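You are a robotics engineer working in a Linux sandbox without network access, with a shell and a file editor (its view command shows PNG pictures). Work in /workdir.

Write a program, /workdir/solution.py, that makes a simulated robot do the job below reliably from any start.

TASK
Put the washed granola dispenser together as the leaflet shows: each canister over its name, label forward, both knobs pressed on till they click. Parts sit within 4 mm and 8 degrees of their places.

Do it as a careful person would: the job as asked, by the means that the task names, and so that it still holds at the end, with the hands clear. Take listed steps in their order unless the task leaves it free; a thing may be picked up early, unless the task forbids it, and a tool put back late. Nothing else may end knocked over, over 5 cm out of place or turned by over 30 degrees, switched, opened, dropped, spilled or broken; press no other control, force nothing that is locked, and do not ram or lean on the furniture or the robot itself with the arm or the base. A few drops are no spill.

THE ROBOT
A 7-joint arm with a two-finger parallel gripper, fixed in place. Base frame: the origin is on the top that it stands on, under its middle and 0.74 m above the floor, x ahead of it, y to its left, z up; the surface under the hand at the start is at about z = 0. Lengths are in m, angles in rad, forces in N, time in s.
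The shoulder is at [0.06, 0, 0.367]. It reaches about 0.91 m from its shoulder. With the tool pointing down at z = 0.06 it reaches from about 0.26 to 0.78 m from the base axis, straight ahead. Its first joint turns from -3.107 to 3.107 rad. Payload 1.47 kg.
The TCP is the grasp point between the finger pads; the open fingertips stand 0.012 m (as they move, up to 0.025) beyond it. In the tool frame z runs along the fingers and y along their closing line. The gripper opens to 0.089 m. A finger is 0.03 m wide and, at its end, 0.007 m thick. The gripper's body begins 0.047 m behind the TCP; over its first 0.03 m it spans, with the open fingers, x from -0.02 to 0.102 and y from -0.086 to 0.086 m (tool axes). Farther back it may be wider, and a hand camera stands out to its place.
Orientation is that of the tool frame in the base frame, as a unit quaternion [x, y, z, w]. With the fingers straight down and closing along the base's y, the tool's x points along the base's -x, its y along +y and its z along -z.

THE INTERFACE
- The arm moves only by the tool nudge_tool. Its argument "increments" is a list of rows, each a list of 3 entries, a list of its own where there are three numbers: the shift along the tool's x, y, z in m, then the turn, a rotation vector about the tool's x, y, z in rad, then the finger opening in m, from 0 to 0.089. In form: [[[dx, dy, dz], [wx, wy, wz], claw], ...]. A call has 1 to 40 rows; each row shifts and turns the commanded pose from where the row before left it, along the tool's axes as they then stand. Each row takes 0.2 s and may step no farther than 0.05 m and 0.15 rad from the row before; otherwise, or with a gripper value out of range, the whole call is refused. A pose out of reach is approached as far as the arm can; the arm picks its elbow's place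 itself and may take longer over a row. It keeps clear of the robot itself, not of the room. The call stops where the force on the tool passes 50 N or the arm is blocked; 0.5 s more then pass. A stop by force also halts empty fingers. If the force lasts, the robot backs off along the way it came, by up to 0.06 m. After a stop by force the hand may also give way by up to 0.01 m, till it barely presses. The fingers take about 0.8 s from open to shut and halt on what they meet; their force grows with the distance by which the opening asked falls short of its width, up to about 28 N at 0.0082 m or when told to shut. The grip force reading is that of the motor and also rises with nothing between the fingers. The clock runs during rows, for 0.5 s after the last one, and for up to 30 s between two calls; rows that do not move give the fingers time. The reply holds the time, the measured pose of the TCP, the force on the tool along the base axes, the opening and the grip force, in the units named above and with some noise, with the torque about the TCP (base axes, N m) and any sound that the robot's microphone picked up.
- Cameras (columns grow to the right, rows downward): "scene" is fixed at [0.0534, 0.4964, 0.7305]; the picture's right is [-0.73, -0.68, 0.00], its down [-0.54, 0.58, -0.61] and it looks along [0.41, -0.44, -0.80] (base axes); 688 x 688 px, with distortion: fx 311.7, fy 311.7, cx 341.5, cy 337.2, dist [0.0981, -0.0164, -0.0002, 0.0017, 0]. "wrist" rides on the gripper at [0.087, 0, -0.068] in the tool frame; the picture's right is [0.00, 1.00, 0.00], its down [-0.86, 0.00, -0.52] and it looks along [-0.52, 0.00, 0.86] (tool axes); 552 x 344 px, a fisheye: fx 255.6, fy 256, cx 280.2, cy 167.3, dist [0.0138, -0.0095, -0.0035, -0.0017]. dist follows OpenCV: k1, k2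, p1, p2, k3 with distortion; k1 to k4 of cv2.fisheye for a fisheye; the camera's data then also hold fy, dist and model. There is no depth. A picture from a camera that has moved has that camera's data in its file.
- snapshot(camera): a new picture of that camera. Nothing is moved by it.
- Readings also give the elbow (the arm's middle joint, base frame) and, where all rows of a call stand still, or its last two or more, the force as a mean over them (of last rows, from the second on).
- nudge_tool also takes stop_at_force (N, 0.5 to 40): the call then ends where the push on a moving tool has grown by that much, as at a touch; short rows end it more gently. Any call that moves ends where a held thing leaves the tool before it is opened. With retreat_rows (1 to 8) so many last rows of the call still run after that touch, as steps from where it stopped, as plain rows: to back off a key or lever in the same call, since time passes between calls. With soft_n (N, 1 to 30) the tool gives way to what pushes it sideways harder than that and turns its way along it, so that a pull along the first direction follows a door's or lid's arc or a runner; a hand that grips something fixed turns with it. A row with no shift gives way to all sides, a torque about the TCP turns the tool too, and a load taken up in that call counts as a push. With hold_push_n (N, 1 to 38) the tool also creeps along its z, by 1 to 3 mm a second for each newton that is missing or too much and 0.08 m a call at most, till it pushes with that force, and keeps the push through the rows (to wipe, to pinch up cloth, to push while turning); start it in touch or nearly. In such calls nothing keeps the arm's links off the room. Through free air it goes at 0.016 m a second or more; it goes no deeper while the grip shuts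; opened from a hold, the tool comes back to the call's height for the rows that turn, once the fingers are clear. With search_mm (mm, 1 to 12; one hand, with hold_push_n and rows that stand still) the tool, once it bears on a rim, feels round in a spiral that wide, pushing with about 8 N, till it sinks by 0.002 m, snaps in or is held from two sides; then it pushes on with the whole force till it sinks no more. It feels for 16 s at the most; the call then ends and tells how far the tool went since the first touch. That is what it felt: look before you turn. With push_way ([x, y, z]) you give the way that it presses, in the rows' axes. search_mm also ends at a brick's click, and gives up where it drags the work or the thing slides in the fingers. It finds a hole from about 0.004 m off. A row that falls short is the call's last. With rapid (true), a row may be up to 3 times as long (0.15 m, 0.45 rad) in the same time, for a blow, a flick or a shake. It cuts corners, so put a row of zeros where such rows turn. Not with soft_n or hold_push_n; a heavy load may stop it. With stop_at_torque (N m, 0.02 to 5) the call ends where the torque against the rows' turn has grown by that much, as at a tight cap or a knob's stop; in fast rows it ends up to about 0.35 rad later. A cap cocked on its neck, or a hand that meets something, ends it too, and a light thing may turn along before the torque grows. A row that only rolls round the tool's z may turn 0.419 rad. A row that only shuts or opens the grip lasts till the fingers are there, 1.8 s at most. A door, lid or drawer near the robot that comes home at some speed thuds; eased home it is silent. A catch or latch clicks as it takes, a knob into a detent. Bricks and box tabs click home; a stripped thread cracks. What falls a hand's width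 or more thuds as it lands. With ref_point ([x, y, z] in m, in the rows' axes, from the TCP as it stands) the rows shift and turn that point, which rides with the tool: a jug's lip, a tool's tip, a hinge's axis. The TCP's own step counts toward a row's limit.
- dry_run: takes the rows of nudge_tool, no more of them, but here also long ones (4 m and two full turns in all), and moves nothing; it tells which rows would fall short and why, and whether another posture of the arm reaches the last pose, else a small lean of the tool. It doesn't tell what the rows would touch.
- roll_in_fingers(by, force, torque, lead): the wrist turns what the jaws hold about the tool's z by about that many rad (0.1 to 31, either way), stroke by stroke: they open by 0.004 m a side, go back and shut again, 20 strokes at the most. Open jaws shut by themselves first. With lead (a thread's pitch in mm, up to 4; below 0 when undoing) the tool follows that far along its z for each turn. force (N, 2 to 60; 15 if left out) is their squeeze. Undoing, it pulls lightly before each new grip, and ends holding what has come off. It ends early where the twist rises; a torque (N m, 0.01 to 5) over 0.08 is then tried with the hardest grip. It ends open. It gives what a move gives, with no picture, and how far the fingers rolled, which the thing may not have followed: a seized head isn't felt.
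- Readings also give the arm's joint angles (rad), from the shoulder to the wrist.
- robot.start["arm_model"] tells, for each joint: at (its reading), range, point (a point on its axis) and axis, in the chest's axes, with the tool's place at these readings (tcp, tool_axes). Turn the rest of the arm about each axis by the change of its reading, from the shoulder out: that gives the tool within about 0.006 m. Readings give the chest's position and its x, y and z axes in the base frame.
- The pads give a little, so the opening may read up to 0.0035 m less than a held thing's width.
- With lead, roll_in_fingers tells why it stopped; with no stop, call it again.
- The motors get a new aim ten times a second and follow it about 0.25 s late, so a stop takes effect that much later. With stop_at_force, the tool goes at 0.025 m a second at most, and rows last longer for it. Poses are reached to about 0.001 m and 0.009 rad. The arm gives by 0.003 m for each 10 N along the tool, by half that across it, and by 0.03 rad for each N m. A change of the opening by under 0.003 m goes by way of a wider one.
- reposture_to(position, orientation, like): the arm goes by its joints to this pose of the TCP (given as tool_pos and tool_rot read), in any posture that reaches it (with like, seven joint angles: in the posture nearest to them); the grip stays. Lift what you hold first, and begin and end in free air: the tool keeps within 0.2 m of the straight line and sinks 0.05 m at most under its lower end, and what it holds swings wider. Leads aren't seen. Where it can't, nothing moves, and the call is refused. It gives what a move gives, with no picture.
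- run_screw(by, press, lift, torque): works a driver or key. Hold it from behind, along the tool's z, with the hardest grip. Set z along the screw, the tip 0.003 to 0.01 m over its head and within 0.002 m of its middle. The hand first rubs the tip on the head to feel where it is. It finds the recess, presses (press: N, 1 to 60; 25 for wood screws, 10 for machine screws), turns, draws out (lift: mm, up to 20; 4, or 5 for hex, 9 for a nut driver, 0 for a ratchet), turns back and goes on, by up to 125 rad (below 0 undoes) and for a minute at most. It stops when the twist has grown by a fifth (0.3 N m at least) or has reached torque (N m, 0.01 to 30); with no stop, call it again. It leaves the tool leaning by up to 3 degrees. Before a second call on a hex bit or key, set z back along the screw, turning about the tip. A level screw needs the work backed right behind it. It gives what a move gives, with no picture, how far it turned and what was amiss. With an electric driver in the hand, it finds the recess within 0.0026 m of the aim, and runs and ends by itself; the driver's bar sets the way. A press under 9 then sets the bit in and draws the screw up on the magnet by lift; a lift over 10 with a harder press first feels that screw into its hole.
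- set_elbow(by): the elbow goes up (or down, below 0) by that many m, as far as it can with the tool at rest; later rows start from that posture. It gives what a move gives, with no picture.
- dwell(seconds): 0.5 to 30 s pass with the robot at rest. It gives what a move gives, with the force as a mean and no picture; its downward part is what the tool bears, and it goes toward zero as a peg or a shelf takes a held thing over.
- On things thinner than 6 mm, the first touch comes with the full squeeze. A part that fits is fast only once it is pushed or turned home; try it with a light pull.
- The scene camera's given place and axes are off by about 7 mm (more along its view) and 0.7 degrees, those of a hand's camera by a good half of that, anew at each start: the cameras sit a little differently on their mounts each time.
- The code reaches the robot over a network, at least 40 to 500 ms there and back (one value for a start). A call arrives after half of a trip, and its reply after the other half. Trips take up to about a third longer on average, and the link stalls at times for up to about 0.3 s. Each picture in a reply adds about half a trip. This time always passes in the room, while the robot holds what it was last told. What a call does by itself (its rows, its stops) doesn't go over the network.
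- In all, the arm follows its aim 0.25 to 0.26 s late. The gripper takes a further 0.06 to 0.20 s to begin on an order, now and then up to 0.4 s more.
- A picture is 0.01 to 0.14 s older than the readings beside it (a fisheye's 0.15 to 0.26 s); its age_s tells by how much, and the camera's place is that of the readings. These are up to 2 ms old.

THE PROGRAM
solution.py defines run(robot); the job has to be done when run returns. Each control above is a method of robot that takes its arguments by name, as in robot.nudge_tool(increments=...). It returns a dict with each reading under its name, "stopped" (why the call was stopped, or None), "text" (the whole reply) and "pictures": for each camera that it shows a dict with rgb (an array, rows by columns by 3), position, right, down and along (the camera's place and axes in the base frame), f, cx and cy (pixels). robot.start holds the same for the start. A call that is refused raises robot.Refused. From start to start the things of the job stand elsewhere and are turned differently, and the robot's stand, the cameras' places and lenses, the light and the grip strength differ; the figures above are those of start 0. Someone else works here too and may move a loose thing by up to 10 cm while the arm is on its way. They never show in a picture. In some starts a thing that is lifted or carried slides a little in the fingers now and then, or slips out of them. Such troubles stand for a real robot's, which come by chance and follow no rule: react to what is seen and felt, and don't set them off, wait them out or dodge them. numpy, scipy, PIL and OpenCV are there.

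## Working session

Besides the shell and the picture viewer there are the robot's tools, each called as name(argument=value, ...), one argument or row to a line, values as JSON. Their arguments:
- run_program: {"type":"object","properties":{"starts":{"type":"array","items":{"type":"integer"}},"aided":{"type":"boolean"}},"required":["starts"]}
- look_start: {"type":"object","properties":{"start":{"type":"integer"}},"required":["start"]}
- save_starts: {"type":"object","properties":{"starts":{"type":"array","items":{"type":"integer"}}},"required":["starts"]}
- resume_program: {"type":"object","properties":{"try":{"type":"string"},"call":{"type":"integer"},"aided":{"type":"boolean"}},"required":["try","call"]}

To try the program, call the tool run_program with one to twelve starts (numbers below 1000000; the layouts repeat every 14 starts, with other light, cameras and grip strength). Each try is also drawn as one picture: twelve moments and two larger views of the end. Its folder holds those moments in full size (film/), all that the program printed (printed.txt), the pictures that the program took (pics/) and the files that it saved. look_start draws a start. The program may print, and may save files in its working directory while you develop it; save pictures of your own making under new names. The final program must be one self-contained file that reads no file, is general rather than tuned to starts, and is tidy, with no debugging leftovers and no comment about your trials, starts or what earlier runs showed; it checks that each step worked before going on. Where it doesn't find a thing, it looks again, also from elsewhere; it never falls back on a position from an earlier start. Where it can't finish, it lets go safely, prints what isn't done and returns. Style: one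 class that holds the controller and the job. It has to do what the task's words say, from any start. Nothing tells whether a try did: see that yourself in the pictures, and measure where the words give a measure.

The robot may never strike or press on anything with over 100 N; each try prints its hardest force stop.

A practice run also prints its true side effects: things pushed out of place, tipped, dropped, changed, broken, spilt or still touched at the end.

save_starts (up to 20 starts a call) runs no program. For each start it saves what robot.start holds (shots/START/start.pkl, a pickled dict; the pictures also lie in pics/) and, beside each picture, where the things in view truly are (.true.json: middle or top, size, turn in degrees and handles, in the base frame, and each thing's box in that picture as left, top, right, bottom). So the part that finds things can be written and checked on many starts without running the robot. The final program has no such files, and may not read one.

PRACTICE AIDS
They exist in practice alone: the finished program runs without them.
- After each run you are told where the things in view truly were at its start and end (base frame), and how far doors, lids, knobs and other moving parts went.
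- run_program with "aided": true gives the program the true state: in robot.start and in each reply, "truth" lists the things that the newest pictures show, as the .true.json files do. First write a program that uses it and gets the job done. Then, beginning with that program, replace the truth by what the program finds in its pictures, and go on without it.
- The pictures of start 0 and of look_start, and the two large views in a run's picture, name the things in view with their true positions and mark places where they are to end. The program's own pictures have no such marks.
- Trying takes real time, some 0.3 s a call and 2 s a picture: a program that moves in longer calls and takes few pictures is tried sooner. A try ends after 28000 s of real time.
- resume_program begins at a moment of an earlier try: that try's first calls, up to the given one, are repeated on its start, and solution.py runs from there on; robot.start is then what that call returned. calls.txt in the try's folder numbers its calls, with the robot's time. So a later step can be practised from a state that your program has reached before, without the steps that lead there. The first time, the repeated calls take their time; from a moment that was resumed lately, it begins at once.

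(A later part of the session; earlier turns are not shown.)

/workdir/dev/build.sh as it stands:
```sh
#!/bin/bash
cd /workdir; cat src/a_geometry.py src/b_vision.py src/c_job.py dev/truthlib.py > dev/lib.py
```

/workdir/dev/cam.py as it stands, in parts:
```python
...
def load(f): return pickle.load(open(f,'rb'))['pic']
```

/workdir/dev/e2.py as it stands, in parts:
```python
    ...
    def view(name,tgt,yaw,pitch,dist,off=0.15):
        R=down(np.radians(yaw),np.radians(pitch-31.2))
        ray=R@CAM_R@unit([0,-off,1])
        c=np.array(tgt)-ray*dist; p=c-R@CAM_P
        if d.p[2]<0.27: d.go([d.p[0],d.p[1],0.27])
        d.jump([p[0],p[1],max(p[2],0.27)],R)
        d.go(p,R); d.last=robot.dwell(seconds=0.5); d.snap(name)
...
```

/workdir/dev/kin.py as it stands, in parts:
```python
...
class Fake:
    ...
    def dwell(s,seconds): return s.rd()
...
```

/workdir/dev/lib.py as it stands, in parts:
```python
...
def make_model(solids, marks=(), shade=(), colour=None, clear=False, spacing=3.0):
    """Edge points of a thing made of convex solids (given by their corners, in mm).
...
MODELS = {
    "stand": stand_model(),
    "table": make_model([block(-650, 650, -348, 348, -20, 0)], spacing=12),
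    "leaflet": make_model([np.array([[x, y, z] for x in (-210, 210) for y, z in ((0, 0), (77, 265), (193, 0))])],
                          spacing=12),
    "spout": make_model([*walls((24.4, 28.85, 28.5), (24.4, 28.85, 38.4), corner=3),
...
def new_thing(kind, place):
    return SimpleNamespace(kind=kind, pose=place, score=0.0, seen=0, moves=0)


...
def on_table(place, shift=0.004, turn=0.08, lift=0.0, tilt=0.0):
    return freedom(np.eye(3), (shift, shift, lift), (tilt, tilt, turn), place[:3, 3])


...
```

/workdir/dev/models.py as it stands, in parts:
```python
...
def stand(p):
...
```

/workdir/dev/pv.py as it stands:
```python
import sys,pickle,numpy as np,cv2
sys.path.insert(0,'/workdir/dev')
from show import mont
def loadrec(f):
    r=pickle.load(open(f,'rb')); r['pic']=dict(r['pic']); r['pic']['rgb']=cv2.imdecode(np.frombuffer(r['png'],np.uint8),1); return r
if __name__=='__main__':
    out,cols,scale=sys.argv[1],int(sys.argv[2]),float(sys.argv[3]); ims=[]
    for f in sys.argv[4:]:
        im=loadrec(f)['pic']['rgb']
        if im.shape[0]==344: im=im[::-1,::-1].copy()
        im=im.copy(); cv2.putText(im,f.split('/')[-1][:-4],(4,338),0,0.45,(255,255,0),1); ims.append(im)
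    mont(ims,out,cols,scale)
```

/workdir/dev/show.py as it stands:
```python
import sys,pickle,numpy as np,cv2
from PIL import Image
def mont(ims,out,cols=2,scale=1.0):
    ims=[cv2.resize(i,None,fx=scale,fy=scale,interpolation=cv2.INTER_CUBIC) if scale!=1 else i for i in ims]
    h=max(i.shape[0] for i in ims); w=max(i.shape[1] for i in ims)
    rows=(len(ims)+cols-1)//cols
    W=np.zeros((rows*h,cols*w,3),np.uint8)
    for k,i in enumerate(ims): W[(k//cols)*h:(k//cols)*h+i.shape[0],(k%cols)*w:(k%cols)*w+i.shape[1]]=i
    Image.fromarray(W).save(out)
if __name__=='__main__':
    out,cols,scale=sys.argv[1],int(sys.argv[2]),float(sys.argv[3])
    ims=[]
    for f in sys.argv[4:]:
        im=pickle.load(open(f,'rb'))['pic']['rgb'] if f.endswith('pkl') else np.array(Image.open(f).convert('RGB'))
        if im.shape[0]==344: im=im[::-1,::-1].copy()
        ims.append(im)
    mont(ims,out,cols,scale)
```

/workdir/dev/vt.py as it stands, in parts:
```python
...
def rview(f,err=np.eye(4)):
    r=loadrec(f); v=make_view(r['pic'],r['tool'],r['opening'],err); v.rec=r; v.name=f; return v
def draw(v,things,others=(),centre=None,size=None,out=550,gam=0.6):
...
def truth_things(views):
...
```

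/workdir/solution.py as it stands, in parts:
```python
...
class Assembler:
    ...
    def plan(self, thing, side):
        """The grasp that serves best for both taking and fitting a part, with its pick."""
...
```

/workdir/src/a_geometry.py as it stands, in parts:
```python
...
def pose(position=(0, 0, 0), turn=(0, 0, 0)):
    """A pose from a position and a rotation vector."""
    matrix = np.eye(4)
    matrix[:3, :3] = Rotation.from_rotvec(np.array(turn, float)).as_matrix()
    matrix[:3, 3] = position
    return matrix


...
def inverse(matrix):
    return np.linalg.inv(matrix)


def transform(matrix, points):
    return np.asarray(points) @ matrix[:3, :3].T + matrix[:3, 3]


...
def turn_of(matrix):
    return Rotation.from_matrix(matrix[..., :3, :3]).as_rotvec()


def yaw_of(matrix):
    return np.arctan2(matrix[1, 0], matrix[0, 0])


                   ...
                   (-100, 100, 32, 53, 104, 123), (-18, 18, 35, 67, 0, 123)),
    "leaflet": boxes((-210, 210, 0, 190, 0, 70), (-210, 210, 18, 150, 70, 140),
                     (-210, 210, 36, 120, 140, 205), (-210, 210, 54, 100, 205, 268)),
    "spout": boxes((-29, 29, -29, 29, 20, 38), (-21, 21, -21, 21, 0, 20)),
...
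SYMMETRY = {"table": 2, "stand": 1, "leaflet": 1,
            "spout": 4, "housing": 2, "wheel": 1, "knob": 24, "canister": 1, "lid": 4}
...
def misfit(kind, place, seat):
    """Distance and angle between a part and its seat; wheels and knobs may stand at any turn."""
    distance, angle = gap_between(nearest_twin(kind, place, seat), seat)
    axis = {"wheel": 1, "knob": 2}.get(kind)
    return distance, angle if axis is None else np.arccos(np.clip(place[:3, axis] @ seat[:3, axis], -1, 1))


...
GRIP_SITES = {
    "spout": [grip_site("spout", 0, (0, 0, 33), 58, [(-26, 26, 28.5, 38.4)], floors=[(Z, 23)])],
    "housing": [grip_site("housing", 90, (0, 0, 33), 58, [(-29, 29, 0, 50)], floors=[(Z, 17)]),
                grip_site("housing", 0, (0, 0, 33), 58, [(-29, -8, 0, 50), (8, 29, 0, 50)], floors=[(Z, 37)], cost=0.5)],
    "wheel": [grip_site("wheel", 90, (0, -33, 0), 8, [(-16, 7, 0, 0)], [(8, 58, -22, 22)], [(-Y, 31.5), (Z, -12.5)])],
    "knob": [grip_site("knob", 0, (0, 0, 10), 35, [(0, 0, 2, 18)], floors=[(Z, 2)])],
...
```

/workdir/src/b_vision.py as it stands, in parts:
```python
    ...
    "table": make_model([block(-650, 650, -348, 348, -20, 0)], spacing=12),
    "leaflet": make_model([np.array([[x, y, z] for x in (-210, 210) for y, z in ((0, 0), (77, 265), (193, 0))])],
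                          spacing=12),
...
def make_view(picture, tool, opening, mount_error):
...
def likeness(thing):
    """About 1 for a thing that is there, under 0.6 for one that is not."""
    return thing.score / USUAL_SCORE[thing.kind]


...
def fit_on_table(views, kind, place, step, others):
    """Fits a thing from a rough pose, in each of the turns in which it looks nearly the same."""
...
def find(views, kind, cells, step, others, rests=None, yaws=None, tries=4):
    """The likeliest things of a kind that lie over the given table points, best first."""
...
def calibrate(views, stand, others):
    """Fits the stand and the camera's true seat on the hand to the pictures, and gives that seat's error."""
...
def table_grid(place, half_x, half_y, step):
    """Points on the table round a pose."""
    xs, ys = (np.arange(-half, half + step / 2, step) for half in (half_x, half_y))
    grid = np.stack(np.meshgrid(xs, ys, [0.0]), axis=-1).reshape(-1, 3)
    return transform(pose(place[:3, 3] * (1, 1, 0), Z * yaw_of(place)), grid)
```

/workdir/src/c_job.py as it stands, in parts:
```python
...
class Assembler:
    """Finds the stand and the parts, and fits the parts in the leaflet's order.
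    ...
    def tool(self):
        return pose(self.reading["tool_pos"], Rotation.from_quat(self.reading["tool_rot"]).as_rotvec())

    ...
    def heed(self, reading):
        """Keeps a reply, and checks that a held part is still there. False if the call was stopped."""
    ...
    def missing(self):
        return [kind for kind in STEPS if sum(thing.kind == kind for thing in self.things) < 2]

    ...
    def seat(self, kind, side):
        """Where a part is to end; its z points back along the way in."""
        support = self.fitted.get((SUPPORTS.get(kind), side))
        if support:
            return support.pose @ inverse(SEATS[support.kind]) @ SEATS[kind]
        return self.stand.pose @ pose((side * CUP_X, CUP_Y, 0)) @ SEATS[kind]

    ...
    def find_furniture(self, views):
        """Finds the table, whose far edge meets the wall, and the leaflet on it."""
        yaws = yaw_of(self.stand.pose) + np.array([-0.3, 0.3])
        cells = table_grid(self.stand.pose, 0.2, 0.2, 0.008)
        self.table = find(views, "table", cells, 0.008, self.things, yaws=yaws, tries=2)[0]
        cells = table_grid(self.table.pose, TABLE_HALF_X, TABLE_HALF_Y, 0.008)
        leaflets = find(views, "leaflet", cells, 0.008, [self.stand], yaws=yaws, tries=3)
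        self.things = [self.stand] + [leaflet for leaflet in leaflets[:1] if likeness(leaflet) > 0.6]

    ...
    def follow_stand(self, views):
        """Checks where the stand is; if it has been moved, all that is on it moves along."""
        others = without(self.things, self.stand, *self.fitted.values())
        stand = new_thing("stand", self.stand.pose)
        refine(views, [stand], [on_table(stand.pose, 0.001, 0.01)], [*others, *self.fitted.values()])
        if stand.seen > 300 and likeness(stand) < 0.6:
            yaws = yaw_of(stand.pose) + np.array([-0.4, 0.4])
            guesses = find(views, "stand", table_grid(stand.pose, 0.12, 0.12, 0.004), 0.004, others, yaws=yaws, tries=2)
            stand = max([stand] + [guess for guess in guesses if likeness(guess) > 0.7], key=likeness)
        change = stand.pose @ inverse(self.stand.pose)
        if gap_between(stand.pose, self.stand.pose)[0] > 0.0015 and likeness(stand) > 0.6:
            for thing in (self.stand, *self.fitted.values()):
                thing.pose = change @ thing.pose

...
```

```bash
cd /workdir; grep -n "CENTRE *=" -A3 src_old/* dev/*.py solution.py | head -12; python - <<'E'
import pickle
r=pickle.load(open('runs/012_start21/p014_done_spout.pkl','rb'))
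for t in r['truth'][:4]: print(t)
print(r['pic'].keys())
E
tail -n 30 dev/h4.py; head -c 1500 runs/012_start21/printed.txt; tail -3 runs/012_start21/calls.txt | cut -c1-200
```

```text
dev/h4.py:105:CENTRE=dict(spout=[0,0,.019],housing=[0,0,.025],wheel=[0,-.01,0],knob=[0,0,.0105],canister=[0,0,.0675],lid=[0,0,.0155])
dev/h4.py-106-def run(robot): Dev(robot).run()
--
solution.py:688:CENTRE=dict(spout=[0,0,.019],housing=[0,0,.025],wheel=[0,-.01,0],knob=[0,0,.0105],canister=[0,0,.0675],lid=[0,0,.0155])
solution.py-689-def run(robot): Dev(robot).run()
{'name': 'black spout', 'centre': [0.572, -0.17, 0.106], 'size': [0.058, 0.058, 0.038], 'yaw': -180.0, 'tilt': 0, 'foot_top_z': [0.087, 0.125]}
{'name': 'wheel housing', 'centre': [0.724, -0.16, 0.025], 'size': [0.058, 0.058, 0.05], 'yaw': -151.0, 'tilt': 0, 'foot_top_z': [0.0, 0.05]}
{'name': 'paddle wheel', 'centre': [0.658, -0.01, 0.02], 'size': [0.044, 0.039, 0.079], 'yaw': -150.0, 'tilt': 90, 'foot_top_z': [0.0, 0.039]}
{'name': 'granola canister', 'centre': [0.79, -0.296, 0.068], 'size': [0.104, 0.104, 0.135], 'yaw': -121.0, 'tilt': 0, 'foot_top_z': [0.0, 0.135]}
dict_keys(['position', 'right', 'down', 'along', 'f', 'cx', 'cy', 'fy', 'dist', 'model', 'age_s'])
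        self.grip(g.width+RELEASE[kind]); self.held=None
        thing.pose=seat@fit.spin
        self.move(shifted(self.tool,way*0.03),step=0.008); self.move(shifted(tool,way*HOVER[kind]))
        self.snap('done_'+kind); self.rel(kind,seat[:3,3]); self.fitted[kind,side]=thing
    def merge(self):
        for t in self.truth:
            if t['name'] not in KIND: log('OTHER',t); continue
            n=thing_from_truth(t)
            if not any(o.kind==n.kind and np.linalg.norm(o.pose[:3,3]-n.pose[:3,3])<0.03 for o in self.things): self.things.append(n)
    def survey(self):
        self.truth=self.robot.start['truth']; self.merge()
        self.move(shifted(self.tool,Z*0.12))
        self.travel(*self.plan_look(self.tool[:3,3]*[1,1,0],0.55)); self.snap('over'); self.merge()
        self.snap('scene','scene'); self.merge()
        self.stand=[t for t in self.things if t.kind=='stand'][0]; self.wall=self.stand.pose@pose((0,0.38,0))
        if not any(t.kind=='leaflet' for t in self.things): self.things.append(SimpleNamespace(kind='leaflet',pose=self.stand.pose@pose((0.38,0.18,0)),colour=None))
        for x,y in [(0,-0.14),(-0.3,-0.12),(-0.3,0.12),(0,0.14),(0.3,0.12),(0.3,-0.12)]:
            p=transform(self.stand.pose,[x,y,0]); r=np.hypot(*p[:2]); p*=np.clip(r,0.33,0.75)/r
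            v=self.plan_look(p,0.45)
            if v is None: log('no view',x,y); continue
            log('view',x,y,self.travel(*v),self.joints,self.tool[:3,3]); self.snap('survey'); self.merge()
        log(len(self.things),'things')
    def run(self):
        self.survey()
        for kind in STEPS:
            parts=sorted([t for t in self.things if t.kind==kind],key=lambda t:(t.colour=='green',(inverse(self.stand.pose)@t.pose)[0,3]))
            for side,t in zip((-1,1),parts):
                if kind=='spout' or ({'housing':'spout','wheel':'housing','knob':'wheel','canister':'housing','lid':'canister'}[kind],side) in self.fitted: self.do(t,side)
CENTRE=dict(spout=[0,0,.019],housing=[0,0,.025],wheel=[0,-.01,0],knob=[0,0,.0105],canister=[0,0,.0675],lid=[0,0,.0155])
def run(robot): Dev(robot).run()
422 593.4 s nudge_tool
423 594.6 s dwell
424 594.9 s snapshot
```

```bash
cd /workdir; cat > dev/h5.py <<'E'


# ======================================================= dev harness
import pickle,sys,time,traceback,builtins
LOG=open('log.txt','a',buffering=1)
def log(*a): builtins.print(*[np.round(x,3) if isinstance(x,(np.ndarray,float,np.floating)) else x for x in a],file=LOG)
np.set_printoptions(suppress=True,linewidth=200)
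KIND={'black spout':'spout','wheel housing':'housing','paddle wheel':'wheel','ribbed knob':'knob','granola canister':'canister','muesli canister':'canister','canister lid':'lid','dispenser stand':'stand','leaflet':'leaflet'}
CENTRE=dict(spout=[0,0,.019],housing=[0,0,.025],wheel=[0,-.01,0],knob=[0,0,.0105],canister=[0,0,.0675],lid=[0,0,.0155],stand=[0,0,.08],leaflet=[0,.0965,.133])
def print(*a):
    log('PRINT',*a)
    if not a[0].startswith('Setback'): builtins.print(*a)
class Proxy:
    def __init__(s,r): s.r=r; s.start=r.start; s.Refused=r.Refused; s.n=0; s.truth=r.start.get('truth') or []; s.calls=open('calls2.txt','a',buffering=1)
    def __getattr__(s,name):
        def call(**k):
            s.n+=1
            try: r=getattr(s.r,name)(**k)
            except s.Refused as e: log('   REFUSED',s.n,name,str(e)[:200]); raise
            if name=='snapshot': s.truth=r.get('truth') or []
            else:
                ex=[l[:90] for l in r['text'].split('\n') if not re.match(r'(t|tool_pos|tool_rot|force|ft_torque|opening|grasp_force|joint angles|elbow|joints allow.*|stopped in.*|chest.*):',l)]
                fr=sys._getframe(1); who=[]
                while fr and len(who)<5:
                    if fr.f_code.co_name not in ('<genexpr>','<listcomp>','send','wrapper'): who.append(fr.f_code.co_name)
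                    fr=fr.f_back
                line=[s.n,name,len(k.get('increments',[])),k.get('stop_at_force'),'/'.join(who),'t',r['t'],r['tool_pos'],'F',r['force'],'op',r['opening'],r['grasp_force'],r['stopped'],ex]
                builtins.print(*line,r['joint angles'],file=s.calls)
                if r['stopped'] or 'heard' in r['text']: log('   STOP',*[str(x)[:110] for x in line])
            return r
        return call
class Dev(Assembler):
    n=0
    def __init__(s,robot): super().__init__(Proxy(robot)); s.seen_truth={}
    def dump(s):
        th=[dict(kind=t.kind,pose=t.pose,moves=t.moves,redness=getattr(t,'redness',0),fit=[k for k,v in s.fitted.items() if v is t],held=t is s.held,
                 **({'in_hand':t.in_hand,'as_gripped':t.as_gripped,'site':[i for i,x in enumerate(GRIP_SITES[t.kind]) if x is t.site][0]} if t is s.held else {})) for t in s.things]
        return dict(things=th,table=s.table and s.table.pose,mount_error=s.mount_error,red_side=s.red_side,opening=s.opening,unexplored=s.unexplored_height,reading={k:v for k,v in s.reading.items() if k not in('pictures','truth')})
    def look(s):
        s.heed(s.robot.dwell(seconds=0.5))
        pic=s.robot.snapshot(camera='wrist')['pictures']['wrist']
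        fr=sys._getframe(1); who=[]
        while fr and len(who)<2:
            if fr.f_code.co_name not in ('<listcomp>','look_at') and (not who or who[-1]!=fr.f_code.co_name): who.append(fr.f_code.co_name)
            fr=fr.f_back
        s.tag='p%03d_%s'%(s.n,who[0]); s.n+=1
        rec=dict(pic={k:v for k,v in pic.items() if k!='rgb'},png=cv2.imencode('.png',pic['rgb'])[1].tobytes(),tool=s.tool,opening=s.reading['opening'],truth=s.robot.truth,tag=who,state=s.dump(),joints=s.joints,call=s.robot.n)
        pickle.dump(rec,open(s.tag+'.pkl','wb'))
        for t in s.robot.truth: s.seen_truth[t['name'],tuple(np.round(t['centre'],2))]=t
        return make_view(pic,s.tool,s.reading['opening'],s.mount_error)
    def err(s,kind,P,frame=None,truth=None):
        c=transform(P,CENTRE[kind]); T=[t for t in truth or s.robot.truth if KIND.get(t['name'])==kind]
        if not T: return 'no truth'
        t=min(T,key=lambda t:np.linalg.norm(t['centre']-c)); d=1000*(c-t['centre'])
        if frame is not None: d=d@frame[:3,:3]
        m=360/SYMMETRY[kind]; dy=(np.degrees(yaw_of(P))-t['yaw']+m/2)%m-m/2
        return 'err %s yaw %.1f tilt %.0f/%s'%(np.round(d,1),dy,np.degrees(np.arccos(np.clip(P[2,2],-1,1))),t['tilt'])
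    def report(s):
        for t in s.things: log('  ',t.kind,t.pose[:3,3],'like',likeness(t),t.seen,s.err(t.kind,t.pose,truth=list(s.seen_truth.values())),round(getattr(t,'redness',0),2))
    def survey(s):
        t0=time.process_time(); super().survey()
        log('SURVEY t',s.reading['t'],'cpu',time.process_time()-t0,'pics',s.n,'mount',1000*s.mount_error[:3,3],1000*turn_of(s.mount_error),'red',s.red_side,'missing',s.missing())
        log('  table',transform(inverse(s.stand.pose),s.table.pose[:3,3]),np.degrees(yaw_of(inverse(s.stand.pose)@s.table.pose)),likeness(s.table)); s.report()
    def search(s):
        t0=time.process_time(); s.seen_truth={}; log('SEARCH',s.missing(),s.lost_at); super().search(); log('  searched cpu',time.process_time()-t0,'missing',s.missing()); s.report()
    def follow_part(s,t):
        r=super().follow_part(t); log('  ',s.tag,'follow',t.kind,r is not None and 1000*np.linalg.norm(transform(r,t.pose[:3,3])-t.pose[:3,3]),s.err(t.kind,t.pose),'like',*s.last); return r
    def follow_stand(s,v):
        b=s.stand.pose; super().follow_stand(v)
        if b is not s.stand.pose: log('  ',s.tag,'STAND MOVED',1000*(s.stand.pose-b)[:3,3],s.err('stand',s.stand.pose))
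    def has_slid(s,view,margin,adopt):
        r=super().has_slid(view,margin,adopt); t=s.held
        log('  ',s.tag,'slid',r,adopt,s.err(t.kind,view.tool@t.in_hand,view.tool),'like',*s.last); return r
    def is_seated(s,t,side,views):
        r=super().is_seated(t,side,views); d,a=misfit(t.kind,t.pose,s.seat(t.kind,side))
        log('  ',s.tag,'seated',t.kind,r,'misfit',1000*d,np.degrees(a),s.err(t.kind,t.pose,s.stand.pose),'like',likeness(t),len(views)); return r
    def take(s,t,plan):
        log('TAKE',t.kind,t.pose[:3,3],'cost',plan.cost,'lean',int(np.degrees(np.arccos(min(1,-plan.path[0][2,2])))),'t',s.reading['t'],'call',s.robot.n,'cpu',int(time.process_time())); super().take(t,plan); log('   gripped',s.reading['opening'])
    def put_down(s): log('PUT',s.held.kind); super().put_down()
    def press_home(s,kind,goal,way):
        r=super().press_home(kind,goal,way); log('   press',kind,r,'left',1000*(s.tool-goal)[:3,3]@way,'clicked',s.clicked); return r
    def route_to(s,g):
        t0=time.process_time(); r=super().route_to(g)
        if time.process_time()-t0>3 or r is None: log('   route',r and len(r),time.process_time()-t0)
        return r
    def advance(s):
        pickle.dump(s.dump(),open('s%04d.pkl'%s.robot.n,'wb')); s.last=()
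        return super().advance()
_refine=refine; RECENT=[]
def refine(views,things,*a,**k):
    r=_refine(views,things,*a,**k); RECENT.append(things[0]); return r
Dev.last=property(lambda s:[[(round(float(likeness(t)),2),t.seen) for t in RECENT[:4]],RECENT.clear() or ''],lambda s,v:RECENT.clear())
_look=Dev.look
Dev.look=lambda s:(RECENT.clear(),_look(s))[1]
def run(robot):
    d=Dev(robot)
    try: d.run()
    except Exception: log(traceback.format_exc()); builtins.print(traceback.format_exc()[-400:])
    log('END t',d.reading['t'],'cpu',time.process_time(),'pics',d.n,'calls',d.robot.n)
E
sed -i "s/not in ('<listcomp>','look_at')/not in ('<listcomp>','look_at','<lambda>')/" dev/h5.py
cat > dev/mk.sh <<'E'
#!/bin/bash
cd /workdir; bash dev/build.sh
if [ "$1" = final ]; then cat src/a_geometry.py src/b_vision.py src/c_job.py > solution.py; else cat src/a_geometry.py src/b_vision.py src/c_job.py dev/h5.py > solution.py; fi
python -c "import solution" && echo built
E
chmod +x dev/mk.sh; time dev/mk.sh
```

```text
built
real	0m5.876s
user	0m4.161s
sys	0m4.402s
```

run_program(
  starts=[14,16],
  aided=true,
)

```text
start 14: the program ran to its end; ended at 25 s after 14 calls; force stops 0; side effects: none; picture: runs/013_start14/film.png
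truly, at the start (base frame, m): black spout middle [0.553, 0.07, 0.019], turned -20.0 degrees; wheel housing middle [0.645, -0.355, 0.025], turned -48.0 degrees; paddle wheel middle [0.687, 0.029, 0.02], turned -159.0 degrees; granola canister middle [0.805, -0.269, 0.068], turned -82.0 degrees; canister lid middle [0.826, -0.099, 0.016], turned -86.0 degrees; black spout middle [0.444, 0.057, 0.019], turned -126.0 degrees; wheel housing middle [0.5, -0.249, 0.025], turned -91.0 degrees; paddle wheel middle [0.342, 0.068, 0.02], turned -157.0 degrees; muesli canister middle [0.319, -0.198, 0.068], turned 172.0 degrees; canister lid middle [0.162, -0.19, 0.016], turned 41.0 degrees; ribbed knob middle [0.766, 0.101, 0.011], turned 111.0 degrees; ribbed knob middle [0.216, 0.111, 0.011], turned -124.0 degrees; dispenser stand middle [0.55, -0.121, 0.08], turned -180.0 degrees; leaflet middle [0.142, -0.395, 0.133], turned -174.0 degrees
truly, at the end (base frame, m): black spout middle [0.553, 0.07, 0.019], turned -20.0 degrees; wheel housing middle [0.645, -0.355, 0.025], turned -48.0 degrees; paddle wheel middle [0.687, 0.029, 0.02], turned -159.0 degrees; granola canister middle [0.805, -0.269, 0.068], turned -82.0 degrees; canister lid middle [0.826, -0.099, 0.016], turned -86.0 degrees; black spout middle [0.444, 0.057, 0.019], turned -126.0 degrees; wheel housing middle [0.5, -0.249, 0.025], turned -91.0 degrees; paddle wheel middle [0.342, 0.068, 0.02], turned -157.0 degrees; muesli canister middle [0.319, -0.198, 0.068], turned 172.0 degrees; canister lid middle [0.162, -0.19, 0.016], turned 41.0 degrees; ribbed knob middle [0.766, 0.101, 0.011], turned 111.0 degrees; ribbed knob middle [0.216, 0.111, 0.011], turned -124.0 degrees; dispenser stand middle [0.55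, -0.121, 0.08], turned -180.0 degrees; leaflet middle [0.142, -0.395, 0.133], turned -174.0 degrees
    ~~~~^^^^^^^^^^^^^^^^^^^^^^^^^^^^^^^^^^^^^^^^^^^^^^^^^^^^^^^^^^^^^^^
  File "solution.py", line 839, in find
    low, high = yaws or (0, 2 * np.pi / (SYMMETRY[kind] if abs(rest[2, 2]) > 0.999 else 1))
                ^^^^^^^^^^^^^^^^^^^^^^^^^^^^^^^^^^^^^^^^^^^^^^^^^^^^^^^^^^^^^^^^^^^^^^^^^^^
ValueError: The truth value of an array with more than one element is ambiguous. Use a.any() or a.all()

start 16: the program ran to its end; ended at 26 s after 14 calls; force stops 0; side effects: none; picture: runs/013_start16/film.png
truly, at the start (base frame, m): black spout middle [0.475, 0.02, 0.019], turned 137.0 degrees; wheel housing middle [0.696, -0.233, 0.025], turned -82.0 degrees; paddle wheel middle [0.72, -0.026, 0.02], turned 172.0 degrees; granola canister middle [0.704, -0.4, 0.068], turned 134.0 degrees; canister lid middle [0.825, -0.157, 0.016], turned -145.0 degrees; black spout middle [0.631, -0.03, 0.019], turned -57.0 degrees; wheel housing middle [0.081, -0.176, 0.025], turned 5.0 degrees; paddle wheel middle [0.38, -0.004, 0.02], turned 179.0 degrees; muesli canister middle [0.264, -0.251, 0.068], turned 180.0 degrees; canister lid middle [0.203, -0.121, 0.016], turned -91.0 degrees; ribbed knob middle [0.551, -0.045, 0.011], turned 90.0 degrees; ribbed knob middle [0.191, -0.009, 0.011], turned -131.0 degrees; dispenser stand middle [0.5, -0.171, 0.08], turned -180.0 degrees
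truly, at the end (base frame, m): black spout middle [0.475, 0.02, 0.019], turned 137.0 degrees; wheel housing middle [0.696, -0.233, 0.025], turned -82.0 degrees; paddle wheel middle [0.72, -0.026, 0.02], turned 172.0 degrees; granola canister middle [0.704, -0.4, 0.068], turned 134.0 degrees; canister lid middle [0.825, -0.157, 0.016], turned -145.0 degrees; black spout middle [0.631, -0.03, 0.019], turned -57.0 degrees; wheel housing middle [0.081, -0.176, 0.025], turned 5.0 degrees; paddle wheel middle [0.38, -0.004, 0.02], turned 179.0 degrees; muesli canister middle [0.264, -0.251, 0.068], turned 180.0 degrees; canister lid middle [0.203, -0.121, 0.016], turned -91.0 degrees; ribbed knob middle [0.551, -0.045, 0.011], turned 90.0 degrees; ribbed knob middle [0.191, -0.009, 0.011], turned -131.0 degrees
    ~~~~^^^^^^^^^^^^^^^^^^^^^^^^^^^^^^^^^^^^^^^^^^^^^^^^^^^^^^^^^^^^^^^
  File "solution.py", line 839, in find
    low, high = yaws or (0, 2 * np.pi / (SYMMETRY[kind] if abs(rest[2, 2]) > 0.999 else 1))
                ^^^^^^^^^^^^^^^^^^^^^^^^^^^^^^^^^^^^^^^^^^^^^^^^^^^^^^^^^^^^^^^^^^^^^^^^^^^
ValueError: The truth value of an array with more than one element is ambiguous. Use a.any() or a.all()
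```

```bash
cd /workdir; sed -i 's/yaws = yaw_of(self.stand.pose) + np.array(\[-0.3, 0.3\])/yaws = (yaw_of(self.stand.pose) - 0.3, yaw_of(self.stand.pose) + 0.3)/; s/yaws = yaw_of(stand.pose) + np.array(\[-0.4, 0.4\])/yaws = (yaw_of(stand.pose) - 0.4, yaw_of(stand.pose) + 0.4)/' src/c_job.py; dev/mk.sh; cd dev; cat > t6.py <<'E'
from vt import *
for d in sys.argv[1:]:
    V=[rview(f) for f in sorted(glob.glob(d+'/p00[0-3]*.pkl'))]
    A=Assembler.__new__(Assembler)
    cells = table_grid(np.eye(4), 0.85, 0.85, 0.008); cells = cells[np.abs(np.linalg.norm(cells, axis=1) - 0.55) < 0.3]
    t0=time.time(); G=[]
    for v in V: G+=find([v],'stand',cells,0.008,[],tries=2)
    print([(round(g.score,2),g.seen) for g in G],time.time()-t0)
    stand=max(G,key=lambda g:g.score*min(g.seen,1000)); e=calibrate(V,stand,[]); A.stand=fit_on_table(V,'stand',stand.pose,0.003,[]); A.things=[A.stand]
    print(A.stand.pose[:3,3],yaw_of(A.stand.pose),likeness(A.stand),1000*e[:3,3],time.time()-t0)
    A.find_furniture(V); print('table',1000*transform(inverse(A.stand.pose),A.table.pose[:3,3]),yaw_of(inverse(A.stand.pose)@A.table.pose),likeness(A.table),[(t.pose[:3,3],likeness(t),t.seen) for t in A.things[1:]],time.time()-t0)
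    mont([draw(v,A.things+[A.table]) for v in V],'../v/a%s.png'%d[-2:],2,1)
E
python t6.py ../runs/013_start14 ../runs/013_start16
```

```text
built
[(np.float64(0.79), 1035), (np.float64(0.43), 1024), (np.float64(0.8), 1015), (np.float64(0.5), 899), (np.float64(0.4), 751), (np.float64(0.35), 625), (np.float64(0.81), 1163), (np.float64(0.49), 1107)] 7.926758527755737
[ 0.55 -0.12  0.  ] 3.1379641287427065 1.107786595073484 [ 2.7   0.62 -2.83] 9.206510066986084
table [100.48  57.82   0.  ] -0.0001393536555062075 1.2077772847254689 [(array([ 0.13, -0.31,  0.  ]), np.float64(0.8070071564682059), 358)] 11.48128867149353
[(np.float64(0.76), 1328), (np.float64(0.48), 1312), (np.float64(0.71), 1124), (np.float64(0.43), 1226), (np.float64(0.41), 858), (np.float64(0.39), 614), (np.float64(0.37), 854), (np.float64(0.34), 579)] 6.350703239440918
[ 0.5  -0.17  0.  ] -3.1414153350215437 1.044671596034196 [0.25 5.31 7.58] 7.307779550552368
table [-25.17  55.67   0.  ] -0.0003288588905047575 1.1947630528981092 [(array([ 0.1 , -0.34,  0.  ]), np.float64(1.1413599220116961), 180)] 8.702179193496704
```

View /workdir/v/a14.png

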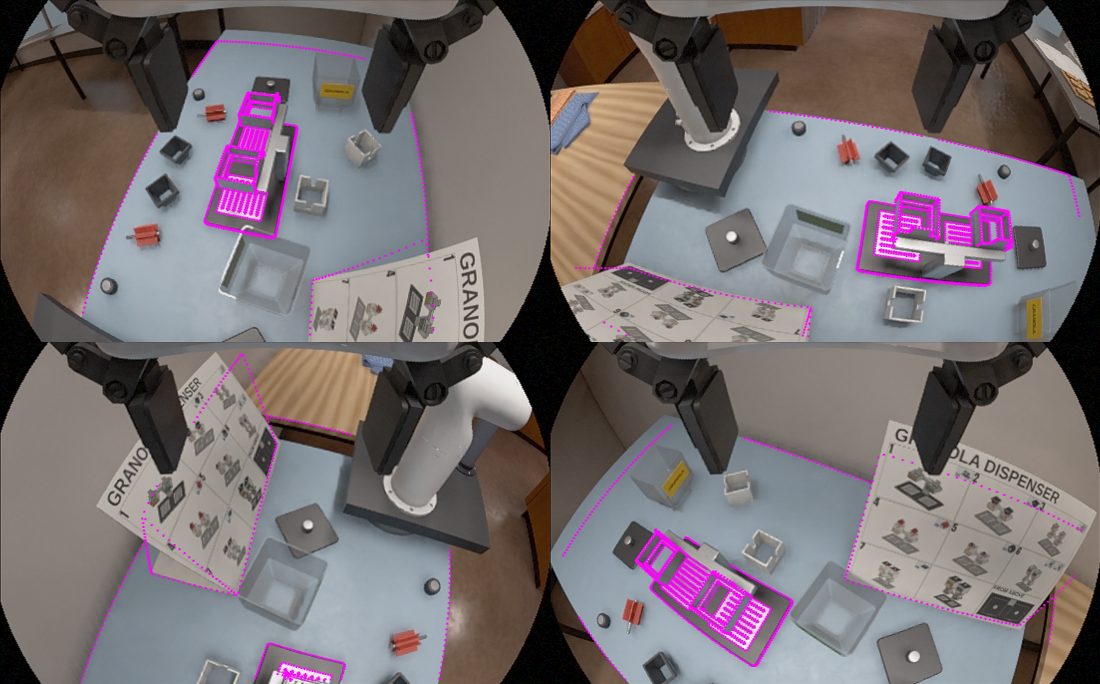

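```bash
cd /workdir/dev; cat > t7.py <<'E'
from vt import *
import lib
for d in ['../runs/013_start14','../runs/013_start16']:
    V=[rview(f) for f in sorted(glob.glob(d+'/p00[0-3]*.pkl'))]
    T=truth_things(V); stand=[t for t in T if t.kind=='stand'][0]; stand=new_thing('stand',stand.pose); calibrate(V,stand,[])
    print([t for v in V for t in v.rec['truth'] if t['name']=='leaflet'][:1])
    L=[t for t in T if t.kind=='leaflet'][0]; res=[]
    for y in range(70,150,8):
      for z in (260,265,270):
        lib.MODELS['leaflet']=make_model([np.array([[x, yy, zz] for x in (-210, 210) for yy, zz in ((0, 0), (y, z), (y,z-5))])],spacing=12)
        t=new_thing('leaflet',L.pose); refine(V,[t],[on_table(t.pose,0.003,0.01)],[stand]); res.append((round(t.score,2),y,z,1000*transform(inverse(L.pose),t.pose[:3,3])))
    print(sorted(res,key=lambda r:-r[0])[:4])
    tab=new_thing('table',stand.pose@pose((0.1,0.056,0)))
    sc=[]
    for x in np.arange(-0.15,0.15,0.01):
        t=new_thing('table',stand.pose@pose((x,0.056,0))); refine(V,[t],[on_table(t.pose,0.003,0.003)],[stand,L]); sc.append(round(t.score,2))
    print(np.array(sc))
E
python t7.py
```

```text
[{'name': 'leaflet', 'centre': [0.142, -0.395, 0.133], 'size': [0.42, 0.193, 0.265], 'yaw': -174.0, 'tilt': 0, 'foot_top_z': [0.0, 0.265]}]
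[(np.float64(0.65), 142, 260, array([1.86, 1.18, 0.  ])), (np.float64(0.64), 142, 265, array([2.03, 1.4 , 0.  ])), (np.float64(0.64), 142, 270, array([2.08, 2.24, 0.  ])), (np.float64(0.6), 134, 260, array([2.05, 1.65, 0.  ]))]
[0.6  0.59 0.59 0.59 0.6  0.6  0.61 0.61 0.61 0.61 0.61 0.61 0.61 0.88 0.88 0.88 0.88 0.87 0.62 0.61 0.65 0.67 0.7  0.7  0.68 0.68 0.68 0.59 0.58 0.57]Traceback (most recent call last):
  File "/workdir/dev/t7.py", line 5, in <module>
    T=truth_things(V); stand=[t for t in T if t.kind=='stand'][0]; stand=new_thing('stand',stand.pose); calibrate(V,stand,[])
                             ~~~~~~~~~~~~~~~~~~~~~~~~~~~~~~~~~^^^
IndexError: list index out of range
```

```bash
cd /workdir; python - <<'E'
import re
p='src/a_geometry.py'; s=open(p).read()
s=s.replace('''(-210, 210, 0, 190, 0, 70), (-210, 210, 18, 150, 70, 140),
                     (-210, 210, 36, 120, 140, 205), (-210, 210, 54, 100, 205, 268)),''','''(-210, 210, 0, 193, 0, 70), (-210, 210, 35, 180, 70, 140),
                     (-210, 210, 72, 168, 140, 205), (-210, 210, 107, 156, 205, 268)),''')
open(p,'w').write(s)
p='src/b_vision.py'; s=open(p).read()
s=s.replace('''((0, 0), (77, 265), (193, 0))''','''((0, 0), (142, 264), (142, 260))''')
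open(p,'w').write(s)
p='src/c_job.py'; s=open(p).read()
s=s.replace('''        cells = table_grid(self.stand.pose, 0.2, 0.2, 0.008)
        self.table = find(views, "table", cells, 0.008, self.things, yaws=yaws, tries=2)[0]
''','''        guess = find(views, "table", table_grid(self.stand.pose, 0.04, 0.2, 0.004), 0.006, self.things, yaws=yaws)[0]
        guesses = [new_thing("table", guess.pose @ pose(X * shift)) for shift in np.arange(-0.2, 0.21, 0.025)]
        for guess in guesses:
            refine(views, [guess], [on_table(guess.pose, 0.005, 0.005)], self.things, reaches=(4, 3, 2))
        self.table = max(guesses, key=likeness)
''')
open(p,'w').write(s)
E
dev/mk.sh; cd dev; python t6.py ../runs/013_start14 ../runs/013_start16 | grep table
```

```text
built
table [-0.05 57.81  0.  ] 0.00011245960499199048 1.5391847341863338 [(array([ 0.13, -0.3 ,  0.  ]), np.float64(1.2998907703061346), 343)] 10.72758674621582
table [-0.7  55.68  0.  ] -0.0003213714761703112 1.544163492855886 [(array([ 0.1 , -0.34,  0.  ]), np.float64(1.3677586060795783), 160)] 11.570468425750732
```

run_program(
  starts=[14,16],
  aided=true,
)

```text
start 14: the program ran to its end; ended at 819 s after 531 calls; force stops 0; side effects: none; picture: runs/014_start14/film.png
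truly, at the start (base frame, m): black spout middle [0.553, 0.07, 0.019], turned -20.0 degrees; wheel housing middle [0.645, -0.355, 0.025], turned -48.0 degrees; paddle wheel middle [0.687, 0.029, 0.02], turned -159.0 degrees; granola canister middle [0.805, -0.269, 0.068], turned -82.0 degrees; canister lid middle [0.826, -0.099, 0.016], turned -86.0 degrees; black spout middle [0.444, 0.057, 0.019], turned -126.0 degrees; wheel housing middle [0.5, -0.249, 0.025], turned -91.0 degrees; paddle wheel middle [0.342, 0.068, 0.02], turned -157.0 degrees; muesli canister middle [0.319, -0.198, 0.068], turned 172.0 degrees; canister lid middle [0.162, -0.19, 0.016], turned 41.0 degrees; ribbed knob middle [0.766, 0.101, 0.011], turned 111.0 degrees; ribbed knob middle [0.216, 0.111, 0.011], turned -124.0 degrees; dispenser stand middle [0.55, -0.121, 0.08], turned -180.0 degrees; leaflet middle [0.142, -0.395, 0.133], turned -174.0 degrees
truly, at the end (base frame, m): wheel housing middle [0.621, -0.12, 0.15], turned 0.0 degrees; paddle wheel middle [0.622, -0.11, 0.15], turned -180.0 degrees; granola canister middle [0.621, -0.12, 0.231], turned -180.0 degrees; canister lid middle [0.479, -0.121, 0.307], turned 90.0 degrees; wheel housing middle [0.479, -0.12, 0.15], turned 0.0 degrees; paddle wheel middle [0.479, -0.11, 0.15], turned 180.0 degrees; muesli canister middle [0.479, -0.12, 0.231], turned -180.0 degrees; canister lid middle [0.62, -0.12, 0.307], turned 90.0 degrees; ribbed knob middle [0.622, -0.075, 0.15], turned 180.0 degrees; ribbed knob middle [0.479, -0.075, 0.15], turned 180.0 degrees; dispenser stand middle [0.55, -0.121, 0.08], turned -180.0 degrees
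The dispenser is put together.

start 16: the program ran to its end; ended at 1106 s after 640 calls; force stops 0; side effects: none; picture: runs/014_start16/film.png
truly, at the start (base frame, m): black spout middle [0.475, 0.02, 0.019], turned 137.0 degrees; wheel housing middle [0.696, -0.233, 0.025], turned -82.0 degrees; paddle wheel middle [0.72, -0.026, 0.02], turned 172.0 degrees; granola canister middle [0.704, -0.4, 0.068], turned 134.0 degrees; canister lid middle [0.825, -0.157, 0.016], turned -145.0 degrees; black spout middle [0.631, -0.03, 0.019], turned -57.0 degrees; wheel housing middle [0.081, -0.176, 0.025], turned 5.0 degrees; paddle wheel middle [0.38, -0.004, 0.02], turned 179.0 degrees; muesli canister middle [0.264, -0.251, 0.068], turned 180.0 degrees; canister lid middle [0.203, -0.121, 0.016], turned -91.0 degrees; ribbed knob middle [0.551, -0.045, 0.011], turned 90.0 degrees; ribbed knob middle [0.191, -0.009, 0.011], turned -131.0 degrees; dispenser stand middle [0.5, -0.171, 0.08], turned -180.0 degrees
truly, at the end (base frame, m): wheel housing middle [0.572, -0.17, 0.15], turned 1.0 degrees; paddle wheel middle [0.572, -0.16, 0.15], turned -180.0 degrees; granola canister middle [0.572, -0.171, 0.231], turned -179.0 degrees; canister lid middle [0.429, -0.17, 0.307], turned 0.0 degrees; wheel housing middle [0.428, -0.17, 0.15], turned 0.0 degrees; paddle wheel middle [0.429, -0.159, 0.15], turned -180.0 degrees; muesli canister middle [0.429, -0.17, 0.231], turned -180.0 degrees; canister lid middle [0.573, -0.17, 0.307], turned -89.0 degrees; ribbed knob middle [0.572, -0.125, 0.15], turned -180.0 degrees; ribbed knob middle [0.428, -0.124, 0.15], turned -180.0 degrees; dispenser stand middle [0.5, -0.171, 0.08], turned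 -180.0 degrees
The dispenser is put together.
```

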